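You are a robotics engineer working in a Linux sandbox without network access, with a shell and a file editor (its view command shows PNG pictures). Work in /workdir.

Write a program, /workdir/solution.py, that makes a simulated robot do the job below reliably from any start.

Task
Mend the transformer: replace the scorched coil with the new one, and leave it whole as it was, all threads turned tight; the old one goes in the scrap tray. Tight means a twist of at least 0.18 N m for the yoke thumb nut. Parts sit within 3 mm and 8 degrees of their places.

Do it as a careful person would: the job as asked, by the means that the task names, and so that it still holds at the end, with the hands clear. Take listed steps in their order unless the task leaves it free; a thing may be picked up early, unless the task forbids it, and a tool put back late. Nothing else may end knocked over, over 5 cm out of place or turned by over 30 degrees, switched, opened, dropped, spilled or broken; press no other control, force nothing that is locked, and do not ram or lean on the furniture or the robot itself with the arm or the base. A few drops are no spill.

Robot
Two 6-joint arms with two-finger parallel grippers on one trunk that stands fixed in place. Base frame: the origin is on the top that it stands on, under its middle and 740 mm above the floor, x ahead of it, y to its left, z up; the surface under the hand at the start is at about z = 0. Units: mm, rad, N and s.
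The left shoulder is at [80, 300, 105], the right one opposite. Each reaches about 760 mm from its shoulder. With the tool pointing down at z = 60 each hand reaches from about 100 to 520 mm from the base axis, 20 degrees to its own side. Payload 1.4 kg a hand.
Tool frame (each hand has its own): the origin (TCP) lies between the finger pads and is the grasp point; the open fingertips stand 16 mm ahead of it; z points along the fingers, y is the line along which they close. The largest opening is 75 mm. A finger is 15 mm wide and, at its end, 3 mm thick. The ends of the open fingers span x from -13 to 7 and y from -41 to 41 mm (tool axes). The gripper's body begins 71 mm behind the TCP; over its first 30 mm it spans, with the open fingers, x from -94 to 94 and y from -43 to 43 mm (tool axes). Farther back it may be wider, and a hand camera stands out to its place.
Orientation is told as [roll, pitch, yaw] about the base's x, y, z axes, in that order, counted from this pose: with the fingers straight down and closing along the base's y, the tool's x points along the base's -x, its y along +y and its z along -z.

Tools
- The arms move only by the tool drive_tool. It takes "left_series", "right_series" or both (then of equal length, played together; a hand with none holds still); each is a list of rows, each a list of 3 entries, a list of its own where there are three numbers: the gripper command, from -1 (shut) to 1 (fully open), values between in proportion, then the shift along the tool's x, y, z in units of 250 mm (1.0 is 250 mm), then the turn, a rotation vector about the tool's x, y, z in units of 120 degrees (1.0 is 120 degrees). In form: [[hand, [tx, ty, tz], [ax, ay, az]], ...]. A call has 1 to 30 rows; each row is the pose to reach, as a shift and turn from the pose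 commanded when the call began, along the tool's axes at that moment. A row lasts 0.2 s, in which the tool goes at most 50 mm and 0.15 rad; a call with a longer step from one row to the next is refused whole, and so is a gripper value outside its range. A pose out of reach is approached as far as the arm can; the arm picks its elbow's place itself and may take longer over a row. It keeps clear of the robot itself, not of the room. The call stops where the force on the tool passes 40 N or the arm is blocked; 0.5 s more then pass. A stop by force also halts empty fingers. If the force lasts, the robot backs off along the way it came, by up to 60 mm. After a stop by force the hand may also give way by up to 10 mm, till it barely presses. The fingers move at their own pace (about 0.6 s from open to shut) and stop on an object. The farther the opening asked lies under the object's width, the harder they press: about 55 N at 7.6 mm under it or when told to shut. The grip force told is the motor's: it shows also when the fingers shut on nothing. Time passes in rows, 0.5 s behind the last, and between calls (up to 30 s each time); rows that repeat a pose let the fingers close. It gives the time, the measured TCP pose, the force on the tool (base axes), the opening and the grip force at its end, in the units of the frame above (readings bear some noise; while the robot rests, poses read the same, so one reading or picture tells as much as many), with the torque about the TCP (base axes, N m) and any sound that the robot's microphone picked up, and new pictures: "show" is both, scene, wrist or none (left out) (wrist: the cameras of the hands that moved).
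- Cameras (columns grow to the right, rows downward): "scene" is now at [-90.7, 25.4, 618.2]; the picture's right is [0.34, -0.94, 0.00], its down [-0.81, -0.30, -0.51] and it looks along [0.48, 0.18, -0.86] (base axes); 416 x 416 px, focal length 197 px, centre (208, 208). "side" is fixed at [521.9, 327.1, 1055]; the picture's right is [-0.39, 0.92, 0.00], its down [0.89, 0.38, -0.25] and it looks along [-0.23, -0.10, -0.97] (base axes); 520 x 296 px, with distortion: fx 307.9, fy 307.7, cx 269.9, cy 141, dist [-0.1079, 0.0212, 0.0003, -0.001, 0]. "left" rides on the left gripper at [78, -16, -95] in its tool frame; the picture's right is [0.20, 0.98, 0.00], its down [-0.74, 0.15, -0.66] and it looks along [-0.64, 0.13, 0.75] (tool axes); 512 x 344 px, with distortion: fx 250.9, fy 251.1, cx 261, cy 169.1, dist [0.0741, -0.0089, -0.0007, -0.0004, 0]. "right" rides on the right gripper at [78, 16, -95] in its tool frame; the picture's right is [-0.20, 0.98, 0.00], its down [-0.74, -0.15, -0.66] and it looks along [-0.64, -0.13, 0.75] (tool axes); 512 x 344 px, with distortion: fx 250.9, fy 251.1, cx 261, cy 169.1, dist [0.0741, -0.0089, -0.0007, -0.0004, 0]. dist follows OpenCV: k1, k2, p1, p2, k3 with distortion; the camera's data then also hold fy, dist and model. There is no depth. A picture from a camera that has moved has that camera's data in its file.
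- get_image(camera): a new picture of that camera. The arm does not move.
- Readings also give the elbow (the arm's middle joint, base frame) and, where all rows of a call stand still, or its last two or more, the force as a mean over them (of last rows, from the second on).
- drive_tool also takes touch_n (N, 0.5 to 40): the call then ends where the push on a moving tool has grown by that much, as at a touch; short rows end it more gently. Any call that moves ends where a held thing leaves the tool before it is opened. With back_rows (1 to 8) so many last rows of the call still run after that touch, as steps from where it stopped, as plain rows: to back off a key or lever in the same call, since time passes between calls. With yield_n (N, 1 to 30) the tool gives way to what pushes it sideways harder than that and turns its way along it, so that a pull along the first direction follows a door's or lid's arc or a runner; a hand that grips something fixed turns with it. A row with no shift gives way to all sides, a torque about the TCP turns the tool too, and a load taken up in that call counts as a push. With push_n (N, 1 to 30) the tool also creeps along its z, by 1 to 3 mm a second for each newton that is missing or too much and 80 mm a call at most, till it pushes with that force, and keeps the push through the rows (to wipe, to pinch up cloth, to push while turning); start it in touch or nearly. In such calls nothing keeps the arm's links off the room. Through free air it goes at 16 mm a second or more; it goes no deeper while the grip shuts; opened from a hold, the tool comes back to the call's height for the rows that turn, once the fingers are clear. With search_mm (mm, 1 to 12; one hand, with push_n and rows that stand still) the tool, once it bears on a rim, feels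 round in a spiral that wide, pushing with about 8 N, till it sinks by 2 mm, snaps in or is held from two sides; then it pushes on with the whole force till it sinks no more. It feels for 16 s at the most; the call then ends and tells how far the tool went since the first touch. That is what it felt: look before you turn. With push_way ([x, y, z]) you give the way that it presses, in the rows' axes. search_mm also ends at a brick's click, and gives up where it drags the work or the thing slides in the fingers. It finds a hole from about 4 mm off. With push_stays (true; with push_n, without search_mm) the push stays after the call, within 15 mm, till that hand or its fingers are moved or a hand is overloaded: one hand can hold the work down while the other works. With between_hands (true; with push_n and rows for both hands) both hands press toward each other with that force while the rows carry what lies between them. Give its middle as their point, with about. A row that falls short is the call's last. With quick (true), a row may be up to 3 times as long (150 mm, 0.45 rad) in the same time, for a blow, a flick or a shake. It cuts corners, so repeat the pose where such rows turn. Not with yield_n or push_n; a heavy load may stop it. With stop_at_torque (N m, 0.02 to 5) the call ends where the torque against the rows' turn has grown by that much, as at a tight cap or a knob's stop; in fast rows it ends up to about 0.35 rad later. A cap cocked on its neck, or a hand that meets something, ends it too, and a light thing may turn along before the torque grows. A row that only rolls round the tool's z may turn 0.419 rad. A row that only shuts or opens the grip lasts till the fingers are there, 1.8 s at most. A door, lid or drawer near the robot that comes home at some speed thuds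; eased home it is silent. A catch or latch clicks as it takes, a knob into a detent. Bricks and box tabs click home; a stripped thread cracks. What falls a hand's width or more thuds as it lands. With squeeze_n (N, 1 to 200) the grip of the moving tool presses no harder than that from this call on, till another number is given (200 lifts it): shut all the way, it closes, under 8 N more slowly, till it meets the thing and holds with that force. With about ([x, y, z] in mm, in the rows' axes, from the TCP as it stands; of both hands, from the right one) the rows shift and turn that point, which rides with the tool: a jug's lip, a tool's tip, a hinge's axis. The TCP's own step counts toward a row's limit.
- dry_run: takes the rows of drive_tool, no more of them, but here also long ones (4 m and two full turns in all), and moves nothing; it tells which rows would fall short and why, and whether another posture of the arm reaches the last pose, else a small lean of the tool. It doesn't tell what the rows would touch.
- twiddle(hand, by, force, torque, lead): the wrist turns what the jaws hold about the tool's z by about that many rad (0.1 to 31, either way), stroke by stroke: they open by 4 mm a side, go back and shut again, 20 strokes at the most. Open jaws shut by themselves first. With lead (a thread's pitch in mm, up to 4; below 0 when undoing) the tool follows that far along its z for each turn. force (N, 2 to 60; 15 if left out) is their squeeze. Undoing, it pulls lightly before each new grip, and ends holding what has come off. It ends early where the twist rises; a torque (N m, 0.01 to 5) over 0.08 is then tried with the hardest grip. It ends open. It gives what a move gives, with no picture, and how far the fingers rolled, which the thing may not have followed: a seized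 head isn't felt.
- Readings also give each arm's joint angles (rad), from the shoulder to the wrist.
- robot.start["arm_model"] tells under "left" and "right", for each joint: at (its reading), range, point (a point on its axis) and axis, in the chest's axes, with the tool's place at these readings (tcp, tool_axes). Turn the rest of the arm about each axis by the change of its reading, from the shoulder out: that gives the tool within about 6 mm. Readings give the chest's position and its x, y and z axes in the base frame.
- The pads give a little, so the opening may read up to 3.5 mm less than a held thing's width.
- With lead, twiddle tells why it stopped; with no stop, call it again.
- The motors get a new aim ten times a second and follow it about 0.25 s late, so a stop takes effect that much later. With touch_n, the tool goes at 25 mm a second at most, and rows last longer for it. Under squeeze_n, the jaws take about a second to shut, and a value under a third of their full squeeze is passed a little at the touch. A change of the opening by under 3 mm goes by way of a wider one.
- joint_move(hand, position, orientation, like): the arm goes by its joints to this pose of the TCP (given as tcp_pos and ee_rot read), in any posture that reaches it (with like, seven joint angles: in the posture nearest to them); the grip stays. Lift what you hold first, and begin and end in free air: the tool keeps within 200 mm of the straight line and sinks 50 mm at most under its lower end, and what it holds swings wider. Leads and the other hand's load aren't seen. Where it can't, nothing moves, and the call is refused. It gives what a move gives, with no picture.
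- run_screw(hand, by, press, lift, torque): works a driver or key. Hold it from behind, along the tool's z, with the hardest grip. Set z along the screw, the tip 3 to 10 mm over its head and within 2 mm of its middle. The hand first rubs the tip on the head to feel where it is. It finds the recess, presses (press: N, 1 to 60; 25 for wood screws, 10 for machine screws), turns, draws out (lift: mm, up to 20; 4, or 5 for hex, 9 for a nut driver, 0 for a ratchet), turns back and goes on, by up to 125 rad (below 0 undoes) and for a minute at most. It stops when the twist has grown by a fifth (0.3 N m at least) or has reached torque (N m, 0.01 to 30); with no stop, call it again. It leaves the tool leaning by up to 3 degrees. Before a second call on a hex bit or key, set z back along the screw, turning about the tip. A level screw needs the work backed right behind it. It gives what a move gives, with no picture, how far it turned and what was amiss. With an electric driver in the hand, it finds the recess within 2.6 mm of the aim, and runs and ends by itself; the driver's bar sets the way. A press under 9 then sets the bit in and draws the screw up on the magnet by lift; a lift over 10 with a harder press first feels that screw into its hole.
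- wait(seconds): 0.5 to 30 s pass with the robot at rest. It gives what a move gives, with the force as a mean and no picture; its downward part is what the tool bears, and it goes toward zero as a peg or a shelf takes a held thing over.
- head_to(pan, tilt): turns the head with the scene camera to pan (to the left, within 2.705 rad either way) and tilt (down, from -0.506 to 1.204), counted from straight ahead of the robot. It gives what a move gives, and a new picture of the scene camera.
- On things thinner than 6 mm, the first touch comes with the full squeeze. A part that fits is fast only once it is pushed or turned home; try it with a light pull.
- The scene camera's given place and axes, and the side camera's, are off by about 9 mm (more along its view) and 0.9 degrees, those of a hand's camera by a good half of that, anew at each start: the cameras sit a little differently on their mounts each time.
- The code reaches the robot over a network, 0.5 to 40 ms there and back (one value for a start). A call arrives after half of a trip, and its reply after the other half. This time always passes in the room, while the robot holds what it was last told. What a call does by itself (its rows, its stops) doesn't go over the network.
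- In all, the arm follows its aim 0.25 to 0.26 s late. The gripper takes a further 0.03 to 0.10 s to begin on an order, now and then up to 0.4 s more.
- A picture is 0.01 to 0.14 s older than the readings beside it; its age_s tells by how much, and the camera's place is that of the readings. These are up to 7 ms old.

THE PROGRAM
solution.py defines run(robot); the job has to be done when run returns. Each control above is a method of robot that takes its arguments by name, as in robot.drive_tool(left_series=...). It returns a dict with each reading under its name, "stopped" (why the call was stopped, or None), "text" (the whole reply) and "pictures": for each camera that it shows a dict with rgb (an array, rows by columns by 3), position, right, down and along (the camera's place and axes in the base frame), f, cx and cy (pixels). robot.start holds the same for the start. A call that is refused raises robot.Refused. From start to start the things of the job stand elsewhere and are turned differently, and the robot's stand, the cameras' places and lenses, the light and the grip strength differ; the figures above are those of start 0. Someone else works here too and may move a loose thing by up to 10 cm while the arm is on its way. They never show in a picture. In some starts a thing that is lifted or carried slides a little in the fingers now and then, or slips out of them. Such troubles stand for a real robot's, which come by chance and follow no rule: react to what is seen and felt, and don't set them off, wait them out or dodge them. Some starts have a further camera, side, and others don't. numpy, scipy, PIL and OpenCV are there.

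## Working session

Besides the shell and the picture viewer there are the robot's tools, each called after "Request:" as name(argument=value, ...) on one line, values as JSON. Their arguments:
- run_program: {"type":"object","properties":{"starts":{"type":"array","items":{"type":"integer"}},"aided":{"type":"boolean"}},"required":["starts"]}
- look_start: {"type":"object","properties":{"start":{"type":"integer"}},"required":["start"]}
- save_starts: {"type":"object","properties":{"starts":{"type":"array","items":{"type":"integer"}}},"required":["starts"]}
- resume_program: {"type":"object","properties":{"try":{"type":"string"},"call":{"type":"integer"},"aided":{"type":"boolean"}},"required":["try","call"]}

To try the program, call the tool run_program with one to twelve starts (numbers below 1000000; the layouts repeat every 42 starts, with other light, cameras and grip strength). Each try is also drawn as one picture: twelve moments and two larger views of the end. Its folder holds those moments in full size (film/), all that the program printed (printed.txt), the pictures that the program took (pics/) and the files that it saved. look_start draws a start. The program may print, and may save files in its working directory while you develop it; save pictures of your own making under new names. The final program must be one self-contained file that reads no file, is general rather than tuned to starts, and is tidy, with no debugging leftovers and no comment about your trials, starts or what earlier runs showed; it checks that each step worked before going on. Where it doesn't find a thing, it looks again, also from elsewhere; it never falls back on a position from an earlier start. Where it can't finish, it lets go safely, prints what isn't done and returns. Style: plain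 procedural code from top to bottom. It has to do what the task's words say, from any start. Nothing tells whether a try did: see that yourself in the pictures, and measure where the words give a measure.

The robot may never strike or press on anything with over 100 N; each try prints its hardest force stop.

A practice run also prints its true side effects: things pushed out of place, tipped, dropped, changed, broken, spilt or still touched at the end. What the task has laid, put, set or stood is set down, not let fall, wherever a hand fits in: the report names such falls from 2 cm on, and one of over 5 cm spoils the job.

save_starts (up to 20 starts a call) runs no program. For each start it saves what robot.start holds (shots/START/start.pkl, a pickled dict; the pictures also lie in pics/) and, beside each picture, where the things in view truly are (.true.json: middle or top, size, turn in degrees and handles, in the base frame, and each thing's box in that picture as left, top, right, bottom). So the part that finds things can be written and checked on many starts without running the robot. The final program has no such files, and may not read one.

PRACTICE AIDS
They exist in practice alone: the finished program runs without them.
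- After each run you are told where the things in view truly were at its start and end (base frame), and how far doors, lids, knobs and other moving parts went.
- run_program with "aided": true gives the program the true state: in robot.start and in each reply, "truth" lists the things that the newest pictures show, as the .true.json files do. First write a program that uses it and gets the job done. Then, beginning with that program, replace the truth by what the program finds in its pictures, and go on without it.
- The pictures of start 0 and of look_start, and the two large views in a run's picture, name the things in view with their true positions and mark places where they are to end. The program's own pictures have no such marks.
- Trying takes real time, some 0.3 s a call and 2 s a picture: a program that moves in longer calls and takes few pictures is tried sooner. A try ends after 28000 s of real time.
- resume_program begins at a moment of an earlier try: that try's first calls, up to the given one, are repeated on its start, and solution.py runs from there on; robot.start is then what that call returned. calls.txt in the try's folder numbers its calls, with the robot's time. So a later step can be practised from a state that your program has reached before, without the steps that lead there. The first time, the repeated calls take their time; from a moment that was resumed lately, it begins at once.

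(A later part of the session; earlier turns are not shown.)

```bash
cd /workdir && ls . dev src runs && cat src/a_geom.py src/b_shapes.py src/c_parts.py src/d_vision.py
```

```text
.:
dev
pics
runs
shots
solution.py
src
start0

dev:
G.pkl
e2.py
e3.py
grid.py
kin.py
lay.py
m.png
mont.py
plan_view.py
summ.py
t1.py
t2.py
t3.py
t4.py
t5.py
t6.py
t7.py
t8.py
v0.py
vis.py
xlib.py

runs:
002_start1
005_start0
006_start0
007_start1
007_start10
007_start17
007_start2
007_start3
007_start7

src:
a_geom.py
b_shapes.py
c_parts.py
d_vision.py
import cv2
import numpy as np
from numpy.linalg import inv, norm
from scipy.spatial import ConvexHull
from scipy.spatial.transform import Rotation

UP = np.array([0.0, 0.0, 1.0])
DOWN_AXES = np.diag([-1.0, 1.0, -1.0])
RANDOM = np.random.default_rng(0)


# ---------------------------------------------------------------- poses (4 x 4 matrices, mm)

def pose(place=(0, 0, 0), axes=np.eye(3)):
    m = np.eye(4)
    m[:3, :3], m[:3, 3] = axes, place
    return m


def turn(vector):
    return cv2.Rodrigues(np.array(vector, float))[0]


def turn_of(axes):
    return Rotation.from_matrix(axes).as_rotvec()


def twist(six):
    return pose(six[:3], turn(six[3:]))


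def twist_of(m):
    return np.r_[m[:3, 3], turn_of(m[:3, :3])]


def flat(x, y, z=0.0, yaw=0.0):
    return pose((x, y, z), turn(UP * yaw))


def yaw_of(m):
    return np.arctan2(m[1, 0] - m[0, 1], m[0, 0] + m[1, 1])


def lean_of(m):
    return np.arccos(np.clip(m[2, 2], -1, 1))


def carry(m, points):
    return points @ m[:3, :3].T + m[:3, 3]


def heading(angle):
    return np.array([np.cos(angle), np.sin(angle), 0.0])


def wrap(angle, period=2 * np.pi):
    return (angle + period / 2) % period - period / 2


# ---------------------------------------------------------------- shapes, built from convex solids

BENCH, PLATE, BRASS, RED, BLUE, BROWN, COPPER, IRON, STEEL, FINGER, HOLE, OTHER = range(12)


def solid(corners, paint, step=2.5):
    """A convex solid: its face planes, and points along its edges with the two faces that meet there."""
    corners = np.array(corners, float)
    hull = ConvexHull(corners)
    edges = []
    for i, beside in enumerate(hull.neighbors):
        for k, j in enumerate(beside):
            one, other = hull.equations[i, :3], hull.equations[j, :3]
            a, b = corners[np.delete(hull.simplices[i], k)]
            if i < j and one @ other < 0.9999 and norm(b - a) > 0.3:
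                count = max(1, round(norm(b - a) / step))
                edges += [np.r_[a + (b - a) * (n + 0.5) / count, (b - a) / norm(b - a), one, other]
                          for n in range(count)]
    return np.unique(hull.equations.round(5), axis=0), np.array(edges), paint


def box(x, y, half_x, half_y, low, high, paint, step=2.5):
    return solid([(x + i * half_x, y + j * half_y, z) for i in (-1, 1) for j in (-1, 1) for z in (low, high)],
                 paint, step)


def drum(x, y, radius, low, high, paint, sides=16):
    radius /= np.cos(np.pi / sides) ** (2 / 3)
    return solid([heading(2 * np.pi * k / sides) * radius + (x, y, z) for k in range(sides) for z in (low, high)],
                 paint, 2.0)


def shape(solids):
    return {"planes": np.vstack([s[0] for s in solids]),
            "first": np.cumsum([0] + [len(s[0]) for s in solids[:-1]]),
            "edges": np.vstack([s[1] for s in solids]),
            "owner": np.concatenate([np.full(len(s[1]), i) for i, s in enumerate(solids)]),
            "paints": np.array([s[2] for s in solids])}


PAINT_TONES = [((0, 0, 0), (0.22, 0.045, 0.035)),
               ((-0.5, 0.2, 0.32), (0.3, 0.06, 0.08)),
               ((-0.45, 0.45, -0.8), (0.4, 0.13, 0.3)),
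               ((-0.8, 1.5, 0.0), (0.4, 0.35, 0.15)),
               ((-0.55, -0.45, 0.8), (0.4, 0.25, 0.2)),
               ((-1.0, 0.48, 0.05), (0.35, 0.1, 0.1)),
               ((-0.8, 0.85, -0.6), (0.35, 0.2, 0.3)),
               ((-1.0, 0.2, 0.12), (0.35, 0.07, 0.06)),
               ((-0.05, 0.26, 0.13), (0.4, 0.06, 0.05)),
               ((-1.2, 0.22, 0.12), (0.25, 0.06, 0.05)),
               ((-1.7, 0.3, 0.0), (0.5, 0.15, 0.2)),
               ((-0.5, 0.3, 0.1), (0.9, 0.6, 0.6))]

D = dict(plate_z=5, strap_y=12, strap_lo=99, bar_x=53, bar_y=14, bar_hi=97, nut_lo=108, dot_x=39, dot_y=-40, dot_r=7, flange=2, wind=23, screw_x=30,
         stud_r=3, cheek_x=58, cheek_y=25, core_y=14, bore=15.5, nut_r=13, collar=7, nut_bore=3, plate_x=110, plate_y=55, coil=25, leg_x=39, strap_x=100)


def coil_solids(x, low, paint):
    w, c = D['wind'], 6
    winding = [(x + i * a, j * b, z) for a, b in ((w, w - c), (w - c, w)) for i in (-1, 1) for j in (-1, 1)
               for z in (low + D['flange'], low + 44 - D['flange'])]
    return [box(x, 0, D['coil'], D['coil'], low, low + D['flange'], paint), box(x, 0, D['coil'], D['coil'], low + 44 - D['flange'], low + 44, paint),
            solid(winding, OTHER, 30), box(x, 0, D['bore'], D['bore'], low + 44, low + 44.1, HOLE)]


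def nut_solids(x, low):
    return [drum(x, 0, D['nut_r'], low + D['nut_lo'] - 103, low + 16, BRASS, 24), drum(x, 0, D['collar'], low, low + D['nut_lo'] - 103, BRASS, 8),
            drum(x, 0, D['nut_bore'], low + 16, low + 16.1, HOLE, 12)]


def yoke_solids():
    return [box(0, 0, D['strap_x'], D['strap_y'], D['strap_lo'], 103, STEEL), box(0, 0, D['bar_x'], D['bar_y'], 79, D['bar_hi'], IRON)] + [
        drum(s * D['screw_x'], 0, 1.4, 103, 103.1, HOLE, 8) for s in (-1, 1)]


def core_solids():
    solids = [box(0, 0, D['plate_x'], D['plate_y'], 0, D['plate_z'], PLATE, 3.5), box(0, 0, D['cheek_x'], D['cheek_y'], D['plate_z'], 33, OTHER, 30)]
    for s, paint in ((-1, RED), (1, BLUE)):
        solids += [drum(s * D['dot_x'], D['dot_y'], D['dot_r'], D['plate_z'], D['plate_z'] + 0.1, paint), drum(s * 88, 0, D['stud_r'], D['plate_z'], 114, OTHER, 8),
                   box(s * D['leg_x'], 0, 14, 14, 33, 79, IRON)]
    return solids + coil_solids(-D['leg_x'], 33, RED)


def whole():
    return shape(core_solids() + coil_solids(D['leg_x'], 33, BROWN) + yoke_solids() + nut_solids(-88, 103) + nut_solids(88, 103))


FING = np.array([[13.8, 6.7, -3.8, -0.15, 2.45], [4, 7.4, -12.8, -0.2, 3.8], [-13.3, 7.3, -27.4, 0.4, 6.9], [-32, 8, -44, 1.5, 13.9], [-50.5, 8, -52, 1.5, 23.5], [-62, 8, -52, 2.5, 24.5]])


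def fingers(gap, grow=0):
    solids = []
    for s in (-1, 1):
        rings = [[(x, s * (gap / 2 + y), z + grow) for x in (near + grow, far - grow) for y in (inner - grow, outer + grow)] for z, near, far, inner, outer in FING]
        solids += [solid(rings[k] + rings[k + 1], OTHER if grow or k > 2 else FINGER, 1.5) for k in range(5)]
    solids += [box(-13, gap / 2 - 8, 17 + grow, 33 + grow, -75, -61 + grow, OTHER, 30), box(-13, 0, 14, 50, -90, -68 + grow, OTHER, 30)]
    return shape(solids)


def mount(hand):
    s = 1 if hand == 'left' else -1
    axes = np.array([[0.203 * s, 0.9792, 0], [-0.7386, 0.1531 * s, -0.6565], [-0.6429, 0.1332 * s, 0.7543]]).T
    return pose((77.7, -16.15 * s, -95.3), Rotation.from_matrix(axes).as_matrix())


# ---------------------------------------------------------------- pictures

def project(view, points):
    """Pixels of points given in the camera's axes."""
    depth = np.maximum(points[..., 2], 1.0)
    x, y = points[..., 0] / depth, points[..., 1] / depth
    k1, k2, p1, p2, k3 = view["dist"]
    r = np.minimum(x * x + y * y, 2.5)
    gain = 1 + r * (k1 + r * (k2 + r * k3))
    return np.stack([view["cx"] + view["f"] * (x * gain + 2 * p1 * x * y + p2 * (r + 2 * x * x)),
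                     view["cy"] + view["fy"] * (y * gain + 2 * p2 * x * y + p1 * (r + 2 * y * y))], -1)


def sight(view, pixel):
    """The line of sight through a pixel, in the camera's axes."""
    lens = np.array([[view["f"], 0, view["cx"]], [0, view["fy"], view["cy"]], [0, 0, 1]])
    return np.r_[cv2.undistortPoints(np.array([[pixel]], float), lens, view["dist"])[0, 0], 1]


def within(view, pixels, rim=0):
    height, width = view["rgb"].shape[:2]
    return np.all((pixels >= rim) & (pixels <= np.array([width, height]) - 1 - rim), axis=-1)


def read(image, pixels):
    pixels = pixels.astype(np.float32)
    return cv2.remap(image, pixels[..., 0], pixels[..., 1], cv2.INTER_LINEAR, borderMode=cv2.BORDER_REPLICATE)


def tones(rgb):
    """Each pixel's brightness, redness and blueness, as logarithms relative to the green bench."""
    log = np.log(cv2.GaussianBlur(rgb, (0, 0), 0.7) + 8)
    tone = np.stack([log.mean(2), log[..., 0] - log[..., 1], log[..., 2] - log[..., 1]], -1)
    bench = np.array([4.85, -0.29, -0.15])
    for spread in (2.0, 1.3, 1.0):
        near = np.all(np.abs(tone - bench) < np.array([0.4, 0.08, 0.06]) * spread, -1) & (tone[..., 1] < -0.14)
        if near.sum() > 1500:
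            bench = np.median(tone[near], 0)
    return (tone - bench).astype(np.float32)


def make_view(picture):
    """A picture with its lens, its camera's pose and, for each paint, how well each pixel matches it."""
    rgb = picture["rgb"].astype(np.float32)
    tone = tones(rgb)
    likely = np.empty((OTHER + 1,) + rgb.shape[:2], np.float32)
    for paint, (middle, spread) in enumerate(PAINT_TONES):
        off = (((tone - np.float32(middle)) / np.float32(spread)) ** 2).sum(-1)
        likely[paint] = (1 + off / 8) ** -5.5 / np.prod(spread)
    axes = Rotation.from_matrix(np.array([picture[k] for k in ("right", "down", "along")]).T).as_matrix()
    likely /= likely.sum(0)
    return {"rgb": rgb, "paint": likely, "camera": pose(picture["position"], axes),
            "f": picture["f"], "fy": picture.get("fy", picture["f"]), "cx": picture["cx"], "cy": picture["cy"],
            "dist": np.array(picture.get("dist", np.zeros(5)), float)}


# ---------------------------------------------------------------- fitting a shape's outline to a picture

def cast(body, seen, rays):
    """How far along each ray (camera's axes) a shape at the pose `seen` is hit, and which of its solids."""
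    normals = (body["planes"][:, :3] @ seen[:3, :3].T).astype(np.float32)
    height = (body["planes"][:, 3] - normals @ seen[:3, 3]).astype(np.float32)
    slope = normals @ rays.T.astype(np.float32)
    slope[np.abs(slope) < 1e-6] = 1e-6
    reach = -height[:, None] / slope
    enter = np.maximum.reduceat(np.where(slope < 0, reach, 0), body["first"])
    leave = np.minimum.reduceat(np.where(slope > 0, reach, np.inf), body["first"])
    enter[enter >= leave] = np.inf
    return enter.min(0), enter.argmin(0)


def outline(view, body, seen, others, clear=2.0):
    """The shape's visible outline: points, a way outward from each, and the paints inside and outside."""
    points, along, one, other = (body["edges"][:, k:k + 3] for k in (0, 3, 6, 9))
    look = points - inv(seen)[:3, 3]
    ahead = carry(seen, points)
    keep = ((one * look).sum(1) * (other * look).sum(1) < 0) & (ahead[:, 2] > 20)
    keep &= within(view, project(view, ahead), 4) & (norm(ahead[:, :2], axis=1) < 1.5 * ahead[:, 2])
    points, ahead, owner = points[keep], ahead[keep], body["owner"][keep]
    outward = np.cross(along[keep], look[keep])
    outward *= (np.sign((outward * (one + other)[keep]).sum(1)) / norm(outward, axis=1))[:, None]
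    outward *= ahead[:, 2:] / view["f"]
    rays = np.vstack([carry(seen, points + outward * k) for k in (-clear, -0.3, 0.3, clear)])
    depth, hit = cast(body, seen, rays)
    paint = np.where(np.isfinite(depth), body["paints"][hit], BENCH)
    for other_body, other_seen in others:
        other_depth, other_hit = cast(other_body, other_seen, rays)
        nearer = other_depth < depth
        paint[nearer], depth[nearer], hit[nearer] = other_body["paints"][other_hit[nearer]], other_depth[nearer], -1
    paint, hit, depth = paint.reshape(4, -1), hit.reshape(4, -1), depth.reshape(4, -1)
    keep = (hit[1] == owner) & np.isfinite(depth[1]) & (depth[2] > 0.98)
    keep &= (paint[0] == paint[1]) & (paint[2] == paint[3]) & (paint[1] != paint[2])
    keep &= (paint[1] != OTHER) & (paint[2] != OTHER)
    return points[keep], outward[keep], paint[1][keep], paint[2][keep]


def contrast(maps, inner, outer, at_inner, at_outer):
    """From -1 to 1: how well the pixels on the two sides of outline points have the paints expected."""
    height, width = maps.shape[1:]

    def lead(pixels):
        x = np.clip(np.rint(pixels[..., 0]).astype(int), 0, width - 1)
        y = np.clip(np.rint(pixels[..., 1]).astype(int), 0, height - 1)
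        return maps[inner, y, x] - maps[outer, y, x]
    return (lead(at_inner) - lead(at_outer)) / 2


def rough_fit(view, body, seen, others, spread, levels=(6.0, 4.0, 2.5, 1.5), tries=500):
    """Search poses round `seen`; the columns of `spread` are its likely errors (twists in the shape's axes)."""
    guess, middle, width = seen, np.zeros(spread.shape[1]), np.eye(spread.shape[1])
    for blur in levels:
        maps = np.array([cv2.GaussianBlur(m, (0, 0), blur * 0.7) for m in view["paint"]])
        points, outward, inner, outer = outline(view, body, seen, others)
        if len(points) < 12:
            break
        pick = RANDOM.permutation(len(points))[:220]
        points, outward, inner, outer = points[pick], outward[pick], inner[pick], outer[pick]
        sides = np.vstack([points - outward * (1 + blur / 2), points + outward * (1 + blur / 2)])
        for _ in range(3):
            draws = middle + RANDOM.normal(size=(tries, len(middle))) @ width.T
            moves = draws @ spread.T
            turned = sides @ Rotation.from_rotvec(moves[:, 3:]).as_matrix().transpose(0, 2, 1)
            pixels = project(view, carry(guess, turned + moves[:, None, :3]))
            match = contrast(maps, inner, outer, pixels[:, :len(points)], pixels[:, len(points):]).mean(1)
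            best = draws[np.argsort(0.002 * (draws ** 2).sum(1) - match)[:tries // 16]]
            middle = best.mean(0)
            width = np.linalg.cholesky(np.cov(best.T) * 1.4 + width @ width.T * 0.08)
        seen = guess @ twist(spread @ middle)
    return seen


def measure_edges(view, body, seen, others, reach):
    """For each outline point: the offset of the picture's edge (px), its weight, and its change with a twist."""
    points, outward, inner, outer = outline(view, body, seen, others)
    if len(points) < 8:
        return points, np.zeros(0), np.zeros(0), np.zeros((0, 6))
    pixels = project(view, carry(seen, points))
    slope = np.stack([project(view, carry(seen, points + 0.01 * e)) - pixels for e in np.eye(3)], 1) / 0.01
    along = np.einsum("nk,nkp->np", np.cross(outward, points - inv(seen)[:3, 3]), slope)
    normal = along[:, ::-1] * (1, -1) / norm(along, axis=1)[:, None]
    normal *= np.sign((np.einsum("nk,nkp->np", outward, slope) * normal).sum(1))[:, None]
    steps = np.arange(-reach - 1.5, reach + 1.6, 0.5)
    line = pixels[:, None] + normal[:, None] * steps[None, :, None]
    beside = normal[:, None, ::-1] * (1, -1)
    colours = sum(read(view["rgb"], line + beside * k) for k in (-1, 0, 1)) / 3
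    steep = norm(colours[:, 4:] - colours[:, :-4], axis=2)
    line, steps = line[:, 3:-3], steps[3:-3]
    before, here, after = steep[:, :-2], steep[:, 1:-1], steep[:, 2:]
    fits = contrast(view["paint"], inner[:, None], outer[:, None], line - 2.5 * normal[:, None],
                    line + 2.5 * normal[:, None])
    merit = np.where((here >= before) & (here > after), here / (here + 25) * np.clip(fits + 0.15, 0, 0.8), 0)
    rows, best = np.arange(len(points)), (merit * np.exp(-(steps / reach) ** 2)).argmax(1)
    before, here, after = before[rows, best], here[rows, best], after[rows, best]
    offset = steps[best] + 0.25 * np.clip((before - after) / np.minimum(before - 2 * here + after, -1e-3), -1, 1)
    shift = np.einsum("nkp,np->nk", slope, normal)
    return points, offset, merit[rows, best] / 0.6, np.c_[shift, np.cross(points, shift)]


def fine_fit(view, body, seen, others, spread, guess=None, reaches=(5, 4, 3, 2, 2)):
    """Refine a pose on the picture's edges. Gives it, the share of the outline found, and its information."""
    guess = seen if guess is None else guess
    amount = np.linalg.pinv(spread) @ twist_of(inv(guess) @ seen)
    for reach in reaches:
        points, offset, merit, change = measure_edges(view, body, seen, others, reach)
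        if not len(offset):
            return seen, 0.0, np.zeros((6, 6))
        step, slope = np.zeros(len(amount)), change @ spread
        for _ in range(4):
            miss = offset - slope @ step
            weight = 0.6 * merit / (1 + (miss / (0.3 * reach)) ** 2) ** 2
            step = np.linalg.solve(slope.T * weight @ slope + np.eye(len(step)), slope.T * weight @ offset - amount)
        amount = amount + step
        seen = guess @ twist(spread @ amount)
    found = np.mean(np.minimum(merit * 3, 1) * (np.abs(miss) < 1.0))
    return seen, found, change.T * weight @ change
```

```bash
cd /workdir && cat dev/xlib.py dev/vis.py dev/kin.py dev/lay.py; cat dev/e3.py; cat dev/t6.py
```

```text
import numpy as np,pickle
from scipy.spatial.transform import Rotation as Rot
np.set_printoptions(precision=3,suppress=True,linewidth=200)
R0=np.diag([-1.,1,-1])
def rot_of(rpy): return Rot.from_euler('xyz',rpy).as_matrix()@R0
J=[0,1,3,4,5,6]
def rodr(a,t):
    K=np.array([[0,-a[2],a[1]],[a[2],0,-a[0]],[-a[1],a[0],0]])
    return np.eye(3)+np.sin(t)*K+(1-np.cos(t))*K@K
LOG=[]
class X:
    def __init__(s,robot,h):
        st=robot.start; s.robot=robot; s.h=h
        m=st['arm_model'][h]; c=np.array(st['chest position'])
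        s.at=np.array(m['at'])[J]; s.rng=np.array(m['range'])[J]; s.pt=np.array(m['point'])[J]+c
        s.ax=np.array(m['axis'])[J]; s.ax/=np.linalg.norm(s.ax,axis=1)[:,None]
        s.tcp=np.array(m['tcp'])+c; s.R0=Rot.from_matrix(np.array(m['tool_axes']).T).as_matrix()
        s.read(st); s.P,s.R=s.p.copy(),s.Rm.copy(); s.g=s.gap/37.5-1 if s.r[h+'_grasp_force']<2 else -1
        s.g=min(s.g,1)
    def read(s,r):
        h=s.h; s.r=r; s.p=np.array(r[h+'_tcp_pos']); s.Rm=rot_of(r[h+'_ee_rot']); s.q=np.array(r[h+'_joint angles'])[J]; s.gap=r[h+'_finger_gap']
    def fk(s,q,jac=False):
        R=np.eye(3);t=np.zeros(3);P=[];A=[]
        for i in range(6):
            p=R@s.pt[i]+t;a=R@s.ax[i];P.append(p);A.append(a)
            Q=rodr(a,q[i]-s.at[i]);R=Q@R;t=Q@(t-p)+p
        p=R@s.tcp+t
        if jac:
            P=np.array(P);A=np.array(A)
            return p,R@s.R0,np.vstack([np.cross(A,p-P).T,A.T]),P
        return p,R@s.R0
    def ik(s,p,R,q0):
        q=np.array(q0,float)
        for i in range(60):
            pp,RR,Jm,_=s.fk(q,True)
            e=np.r_[p-pp,200*Rot.from_matrix(R@RR.T).as_rotvec()]
            if np.linalg.norm(e)<0.01:return q
            Jm[3:]*=200
            d=np.linalg.solve(Jm.T@Jm+np.eye(6)*10,Jm.T@e)
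            q+=d*min(1,0.4/np.abs(d).max())
        return None
    def margin(s,q): return -9 if q is None else min((q-s.rng[:,0]).min(),(s.rng[:,1]-q).min())
    def note(s,r,tag):
        s.read(r); h=s.h
        extra=[l for l in r['text'].split('\n') if not l.startswith(('left_','right_','chest','head','clock','left joints','right joints','stops so'))]
        if 'commanded pose is now' in r['text']: s.P,s.R=s.p.copy(),s.Rm.copy()
        qc=s.ik(s.P,s.R,s.q)
        print(len(LOG)+1,tag,'t',r['clock'],'p',s.p,'rot',r[h+'_ee_rot'],'dp',(s.p-s.P).round(1),'dq(mrad)',None if qc is None else ((s.q-qc)*1000).round(0),'F',r[h+'_contact_force'],'T',r[h+'_torque'],'gap',s.gap,r[h+'_grasp_force'],extra)
        LOG.append(dict(tag=tag,P=s.P.copy(),R=s.R.copy(),r=r,h=h))
    def go(s,p=None,Rn=None,g=None,show='none',v=30,w=0.12,hold=1,tag='go',**kw):
        p=s.P if p is None else np.array(p,float); Rn=s.R if Rn is None else Rn; s.g=s.g if g is None else g
        d=s.R.T@(p-s.P); rv=Rot.from_matrix(s.R.T@Rn).as_rotvec()
        n=min(int(max(np.ceil(np.linalg.norm(d)/v),np.ceil(np.linalg.norm(rv)/w),1)),30-hold)
        q=s.q
        for k in range(1,n+1):
            q=s.ik(s.P+s.R@d*k/n,s.R@Rot.from_rotvec(rv*k/n).as_matrix(),q)
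            if s.margin(q)<0.005: print('UNREACHABLE',tag,p,k,n,q); return None
        rows=[[s.g,list(d*k/n/250),list(rv*k/n/(2*np.pi/3))] for k in list(range(1,n+1))+[n]*hold]
        r=s.robot.drive_tool(**{s.h+'_series':rows},show=show,**kw)
        s.P=p;s.R=Rn; s.note(r,tag)
        return r
    def pose(s,p,yaw,tilt=0):
        b=s.pt[0][:2]; a=np.arctan2(p[1]-b[1],p[0]-b[0])
        return rodr([-np.sin(a),np.cos(a),0],-tilt)@rot_of([0,0,yaw])
    def az(s,p):
        b=s.pt[0][:2]; return np.arctan2(p[1]-b[1],p[0]-b[0])
def save(): pickle.dump(LOG,open('log.pkl','wb'))
def thing(st,name): return [t for t in st['truth'] if t['name']==name and 'centre' in t]
import pickle,sys,time,glob,os
for f in ('a_geom','b_shapes','c_parts','d_vision'): exec(open(f'/workdir/src/{f}.py').read())
np.set_printoptions(precision=2,suppress=True,linewidth=200)
def rot_of(rpy): return Rotation.from_euler('xyz',rpy).as_matrix()@DOWN_AXES
def draw(view,body,seen,others=(),k=2,im=None,col=(0,255,255),gam=0.7):
    if im is None: im=cv2.resize((255*(view['rgb'][:,:,::-1]/255.)**gam).astype(np.uint8),None,fx=k,fy=k,interpolation=cv2.INTER_CUBIC)
    P=outline(view,body,seen,others)[0];uv=(project(view,carry(seen,P))+.5)*k-.5
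    for u in uv: cv2.circle(im,(int(round(u[0]*4)),int(round(u[1]*4))),3,col,-1,cv2.LINE_AA,2)
    return im
def grid(ims,cols,out='/workdir/dev/m.png'):
    H=max(i.shape[0] for i in ims);W=max(i.shape[1] for i in ims)
    ims=[cv2.copyMakeBorder(i,0,H-i.shape[0],0,W-i.shape[1],0) for i in ims]
    while len(ims)%cols: ims.append(ims[0]*0)
    cv2.imwrite(out,np.vstack([np.hstack(ims[i:i+cols]) for i in range(0,len(ims),cols)]))
RUNS=['006_start0']+['007_start%d'%s for s in (1,2,3,7,10,17)]
def load(run): return pickle.load(open(f'/workdir/runs/{run}/log.pkl','rb'))
def true_pose(r,name):
    t=[t for t in r['truth'] if t['name']==name and 'centre' in t]
    return flat(*t[0]['centre'][:2],0,np.radians(t[0]['yaw'])) if t else None
def adj(m):
    A=np.zeros((6,6));R=m[:3,:3];p=m[:3,3];A[:3,:3]=A[3:,3:]=R;A[:3,3:]=np.cross(p,R.T).T;return A
from scipy.spatial import cKDTree
def out2d(view,body,seen,others,clear=2.0):
    points,outward,inner,outer=outline(view,body,seen,others,clear)
    px=project(view,carry(seen,points))
    slope=np.stack([project(view,carry(seen,points+0.01*e))-px for e in np.eye(3)],1)/0.01
    along=np.einsum("nk,nkp->np",np.cross(outward,points-inv(seen)[:3,3]),slope)
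    n=along[:,::-1]*(1,-1)/norm(along,axis=1)[:,None]
    n*=np.sign((np.einsum("nk,nkp->np",outward,slope)*n).sum(1))[:,None]
    return px,n,inner,outer
def dshape(view,body,bodies,eps,seen,others):
    px,n,i,o=out2d(view,body,seen,others); Jm=np.zeros((len(px),len(bodies)))
    for k,b in enumerate(bodies):
        p2,n2,i2,o2=out2d(view,b,seen,others)
        if len(p2)==0: continue
        d,j=cKDTree(np.c_[p2,n2*8,i2*50]).query(np.c_[px,n*8,i*50])
        v=((p2[j]-px)*(n+n2[j])/2).sum(1)/eps
        Jm[:,k]=np.where((d<5)&(np.abs(v)>0.02)&(np.abs(v)<8),v,0)
    return Jm
def nominal(r,h):
    v=r['pictures'][h]
    C=pose(v['position'],Rotation.from_matrix(np.array([v[k] for k in('right','down','along')]).T).as_matrix())
    return inv(pose(r[h+'_tcp_pos'],rot_of(r[h+'_ee_rot'])))@C
import numpy as np,pickle
from scipy.spatial.transform import Rotation as Rot
R0=np.diag([-1.,1,-1])
def rot_of(rpy): return Rot.from_euler('xyz',rpy).as_matrix()@R0
J=[0,1,3,4,5,6]
def rodr(a,t):
    K=np.array([[0,-a[2],a[1]],[a[2],0,-a[0]],[-a[1],a[0],0]])
    return np.eye(3)+np.sin(t)*K+(1-np.cos(t))*K@K
class Arm:
    def __init__(s,st,h):
        m=st['arm_model'][h]; c=np.array(st['chest position'])
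        s.at=np.array(m['at'])[J]; s.rng=np.array(m['range'])[J]; s.pt=np.array(m['point'])[J]+c
        s.ax=np.array(m['axis'])[J]; s.ax/=np.linalg.norm(s.ax,axis=1)[:,None]
        s.tcp=np.array(m['tcp'])+c; s.R=Rot.from_matrix(np.array(m['tool_axes']).T).as_matrix()
    def fk(s,q,jac=False):
        R=np.eye(3);t=np.zeros(3);P=[];A=[]
        for i in range(6):
            p=R@s.pt[i]+t;a=R@s.ax[i];P.append(p);A.append(a)
            Q=rodr(a,q[i]-s.at[i]);R=Q@R;t=Q@(t-p)+p
        p=R@s.tcp+t
        if jac:
            P=np.array(P);A=np.array(A)
            return p,R@s.R,np.vstack([np.cross(A,p-P).T,A.T]),P
        return p,R@s.R
    def ik(s,p,R,q0):
        q=np.array(q0,float)
        for i in range(60):
            pp,RR,Jm,_=s.fk(q,True)
            e=np.r_[p-pp,200*Rot.from_matrix(R@RR.T).as_rotvec()]
            if np.linalg.norm(e)<0.01:return q
            Jm[3:]*=200
            d=np.linalg.solve(Jm.T@Jm+np.eye(6)*10,Jm.T@e)
            q+=d*min(1,0.4/np.abs(d).max())
        return None
    def margin(s,q): return -9 if q is None else min((q-s.rng[:,0]).min(),(s.rng[:,1]-q).min())
import json,glob,pickle,numpy as np
def truth(s):
    th={}
    for f in glob.glob(f'/workdir/shots/{s}/pics/*.true.json'):
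        for t in json.load(open(f))['things']:
            if 'centre' in t: th[(t['name'],tuple(t['centre']))]=t
    o={}
    for (n,c),t in sorted(th.items()): o.setdefault(n,[]).append(t)
    return o
ST=[s for s in range(42) if s!=23]
if __name__=='__main__':
  for s in ST:
    t=truth(s); o='%2d '%s
    for h,b in(('L',np.array([60,300])),('R',np.array([60,-300]))):
        r=lambda x:int(np.linalg.norm(np.array(x['centre'][:2])-b))
        o+=h+' nuts %3d %3d yoke %3d old %3d new %3d tray %3d | '%(*[r(x) for x in t['yoke thumb nut']],r(t['core yoke'][0]),r(t['scorched coil'][0]),r(t['new coil'][0]),r(t['scrap tray'][0]))
    c=t['transformer core'][0]
    d=np.array(c['centre'][:2])-[60,300]
    print(o, 'yaw-rel L %d'%((c['yaw']-np.degrees(np.arctan2(d[1],d[0]))+180)%360-180))
def run(robot):
    st=robot.start
    tt=thing(st,'transformer core')[0]; c=np.array(tt['centre'])
    h='left' if c[1]>0 else 'right'
    a=X(robot,h); b=np.r_[a.pt[0][:2],0]
    def cyl(r,az,z): return b+[r*np.cos(az),r*np.sin(az),z]
    a0=a.az(a.P)
    p=cyl(min(300,np.linalg.norm((a.P-b)[:2])),a0,200);a.go(p,a.pose(p,a0,0.25))
    p=cyl(220,a0,185);a.go(p,a.pose(p,a0,0.1))
    for g in (1,0.4,-0.3,-1): a.go(g=g,hold=3,show='wrist',tag='fing')
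    a.go(g=1)
    az=a.az(c); rc=np.linalg.norm((c-b)[:2])
    rng=np.random.default_rng(int(c[0]))
    n=0
    for yaw in (0,0.5,1.0,1.5,1.8,0.9,0.2,-0.5,-1.0,-1.5,-1.8,-1.0,-0.3,0.3):
        for k in range(200):
            d=rng.uniform(10,80)
            p=c-d*np.array([np.cos(az+yaw),np.sin(az+yaw),0])+rng.normal(0,15,3);p[2]=rng.uniform(160,185)
            R=a.pose(p,az+yaw,rng.uniform(0,0.05+k*0.002))
            q=a.ik(p,R,a.q); r=np.linalg.norm((p-b)[:2])
            if a.margin(q)>0.1 and 140<r<370:
                if a.go(p,R,show='wrist',hold=2,tag='view') is not None: break
    save()
from vis import *
G=[]
def mspread(h): return adj(mount(h))*[3,3,6,.005,.005,.005]
for run in RUNS:
    L=load(run); h=L[0]['h']; W=true_pose(L[0]['r'],'transformer core')
    for l in L:
        r=l['r']
        if h not in r['pictures']: continue
        v=make_view(r['pictures'][h]); gap=r[h+'_finger_gap']
        if l['tag']=='fing':
            g0=inv(mount(h))
            if gap>70: m=rough_fit(v,fingers(gap),g0,[],mspread(h)); m,q,_=fine_fit(v,fingers(gap),m,[],mspread(h),g0); m1=m
            else: m1,q,_=fine_fit(v,fingers(gap),m,[],mspread(h),g0)
            if gap>40: print(run,gap,carry(m1,np.array([0,0,12.]))-carry(g0,np.array([0,0,12.])),round(q,2))
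            continue
        H=pose(r[h+'_tcp_pos'],rot_of(r[h+'_ee_rot']))
        g=m@inv(H)@W; oth=[(fingers(gap,1.5),m)]
        S=adj(inv(W)@H@pose((-44,0,-100)))*[4,4,4,.03,.03,.03]
        B=whole()
        t=time.time(); s=rough_fit(v,B,g,oth,S); s,q,I=fine_fit(v,B,s,oth,S,g)
        G.append(dict(run=run,h=h,pic=r['pictures'][h],seen=s,g=g,S=S,m=m,gap=gap,W=W,H=H,q=np.array(r[h+'_joint angles']),found=q))
    print(run,np.array([g['found'] for g in G if g['run']==run]),time.time()-t)
pickle.dump(G,open('dev/G.pkl','wb'))
grid([draw(make_view(g['pic']),B,g['seen'],[(fingers(g['gap'],1.5),g['m'])],k=1.6)[:380,60:700] for g in G[3::9]],3)
```

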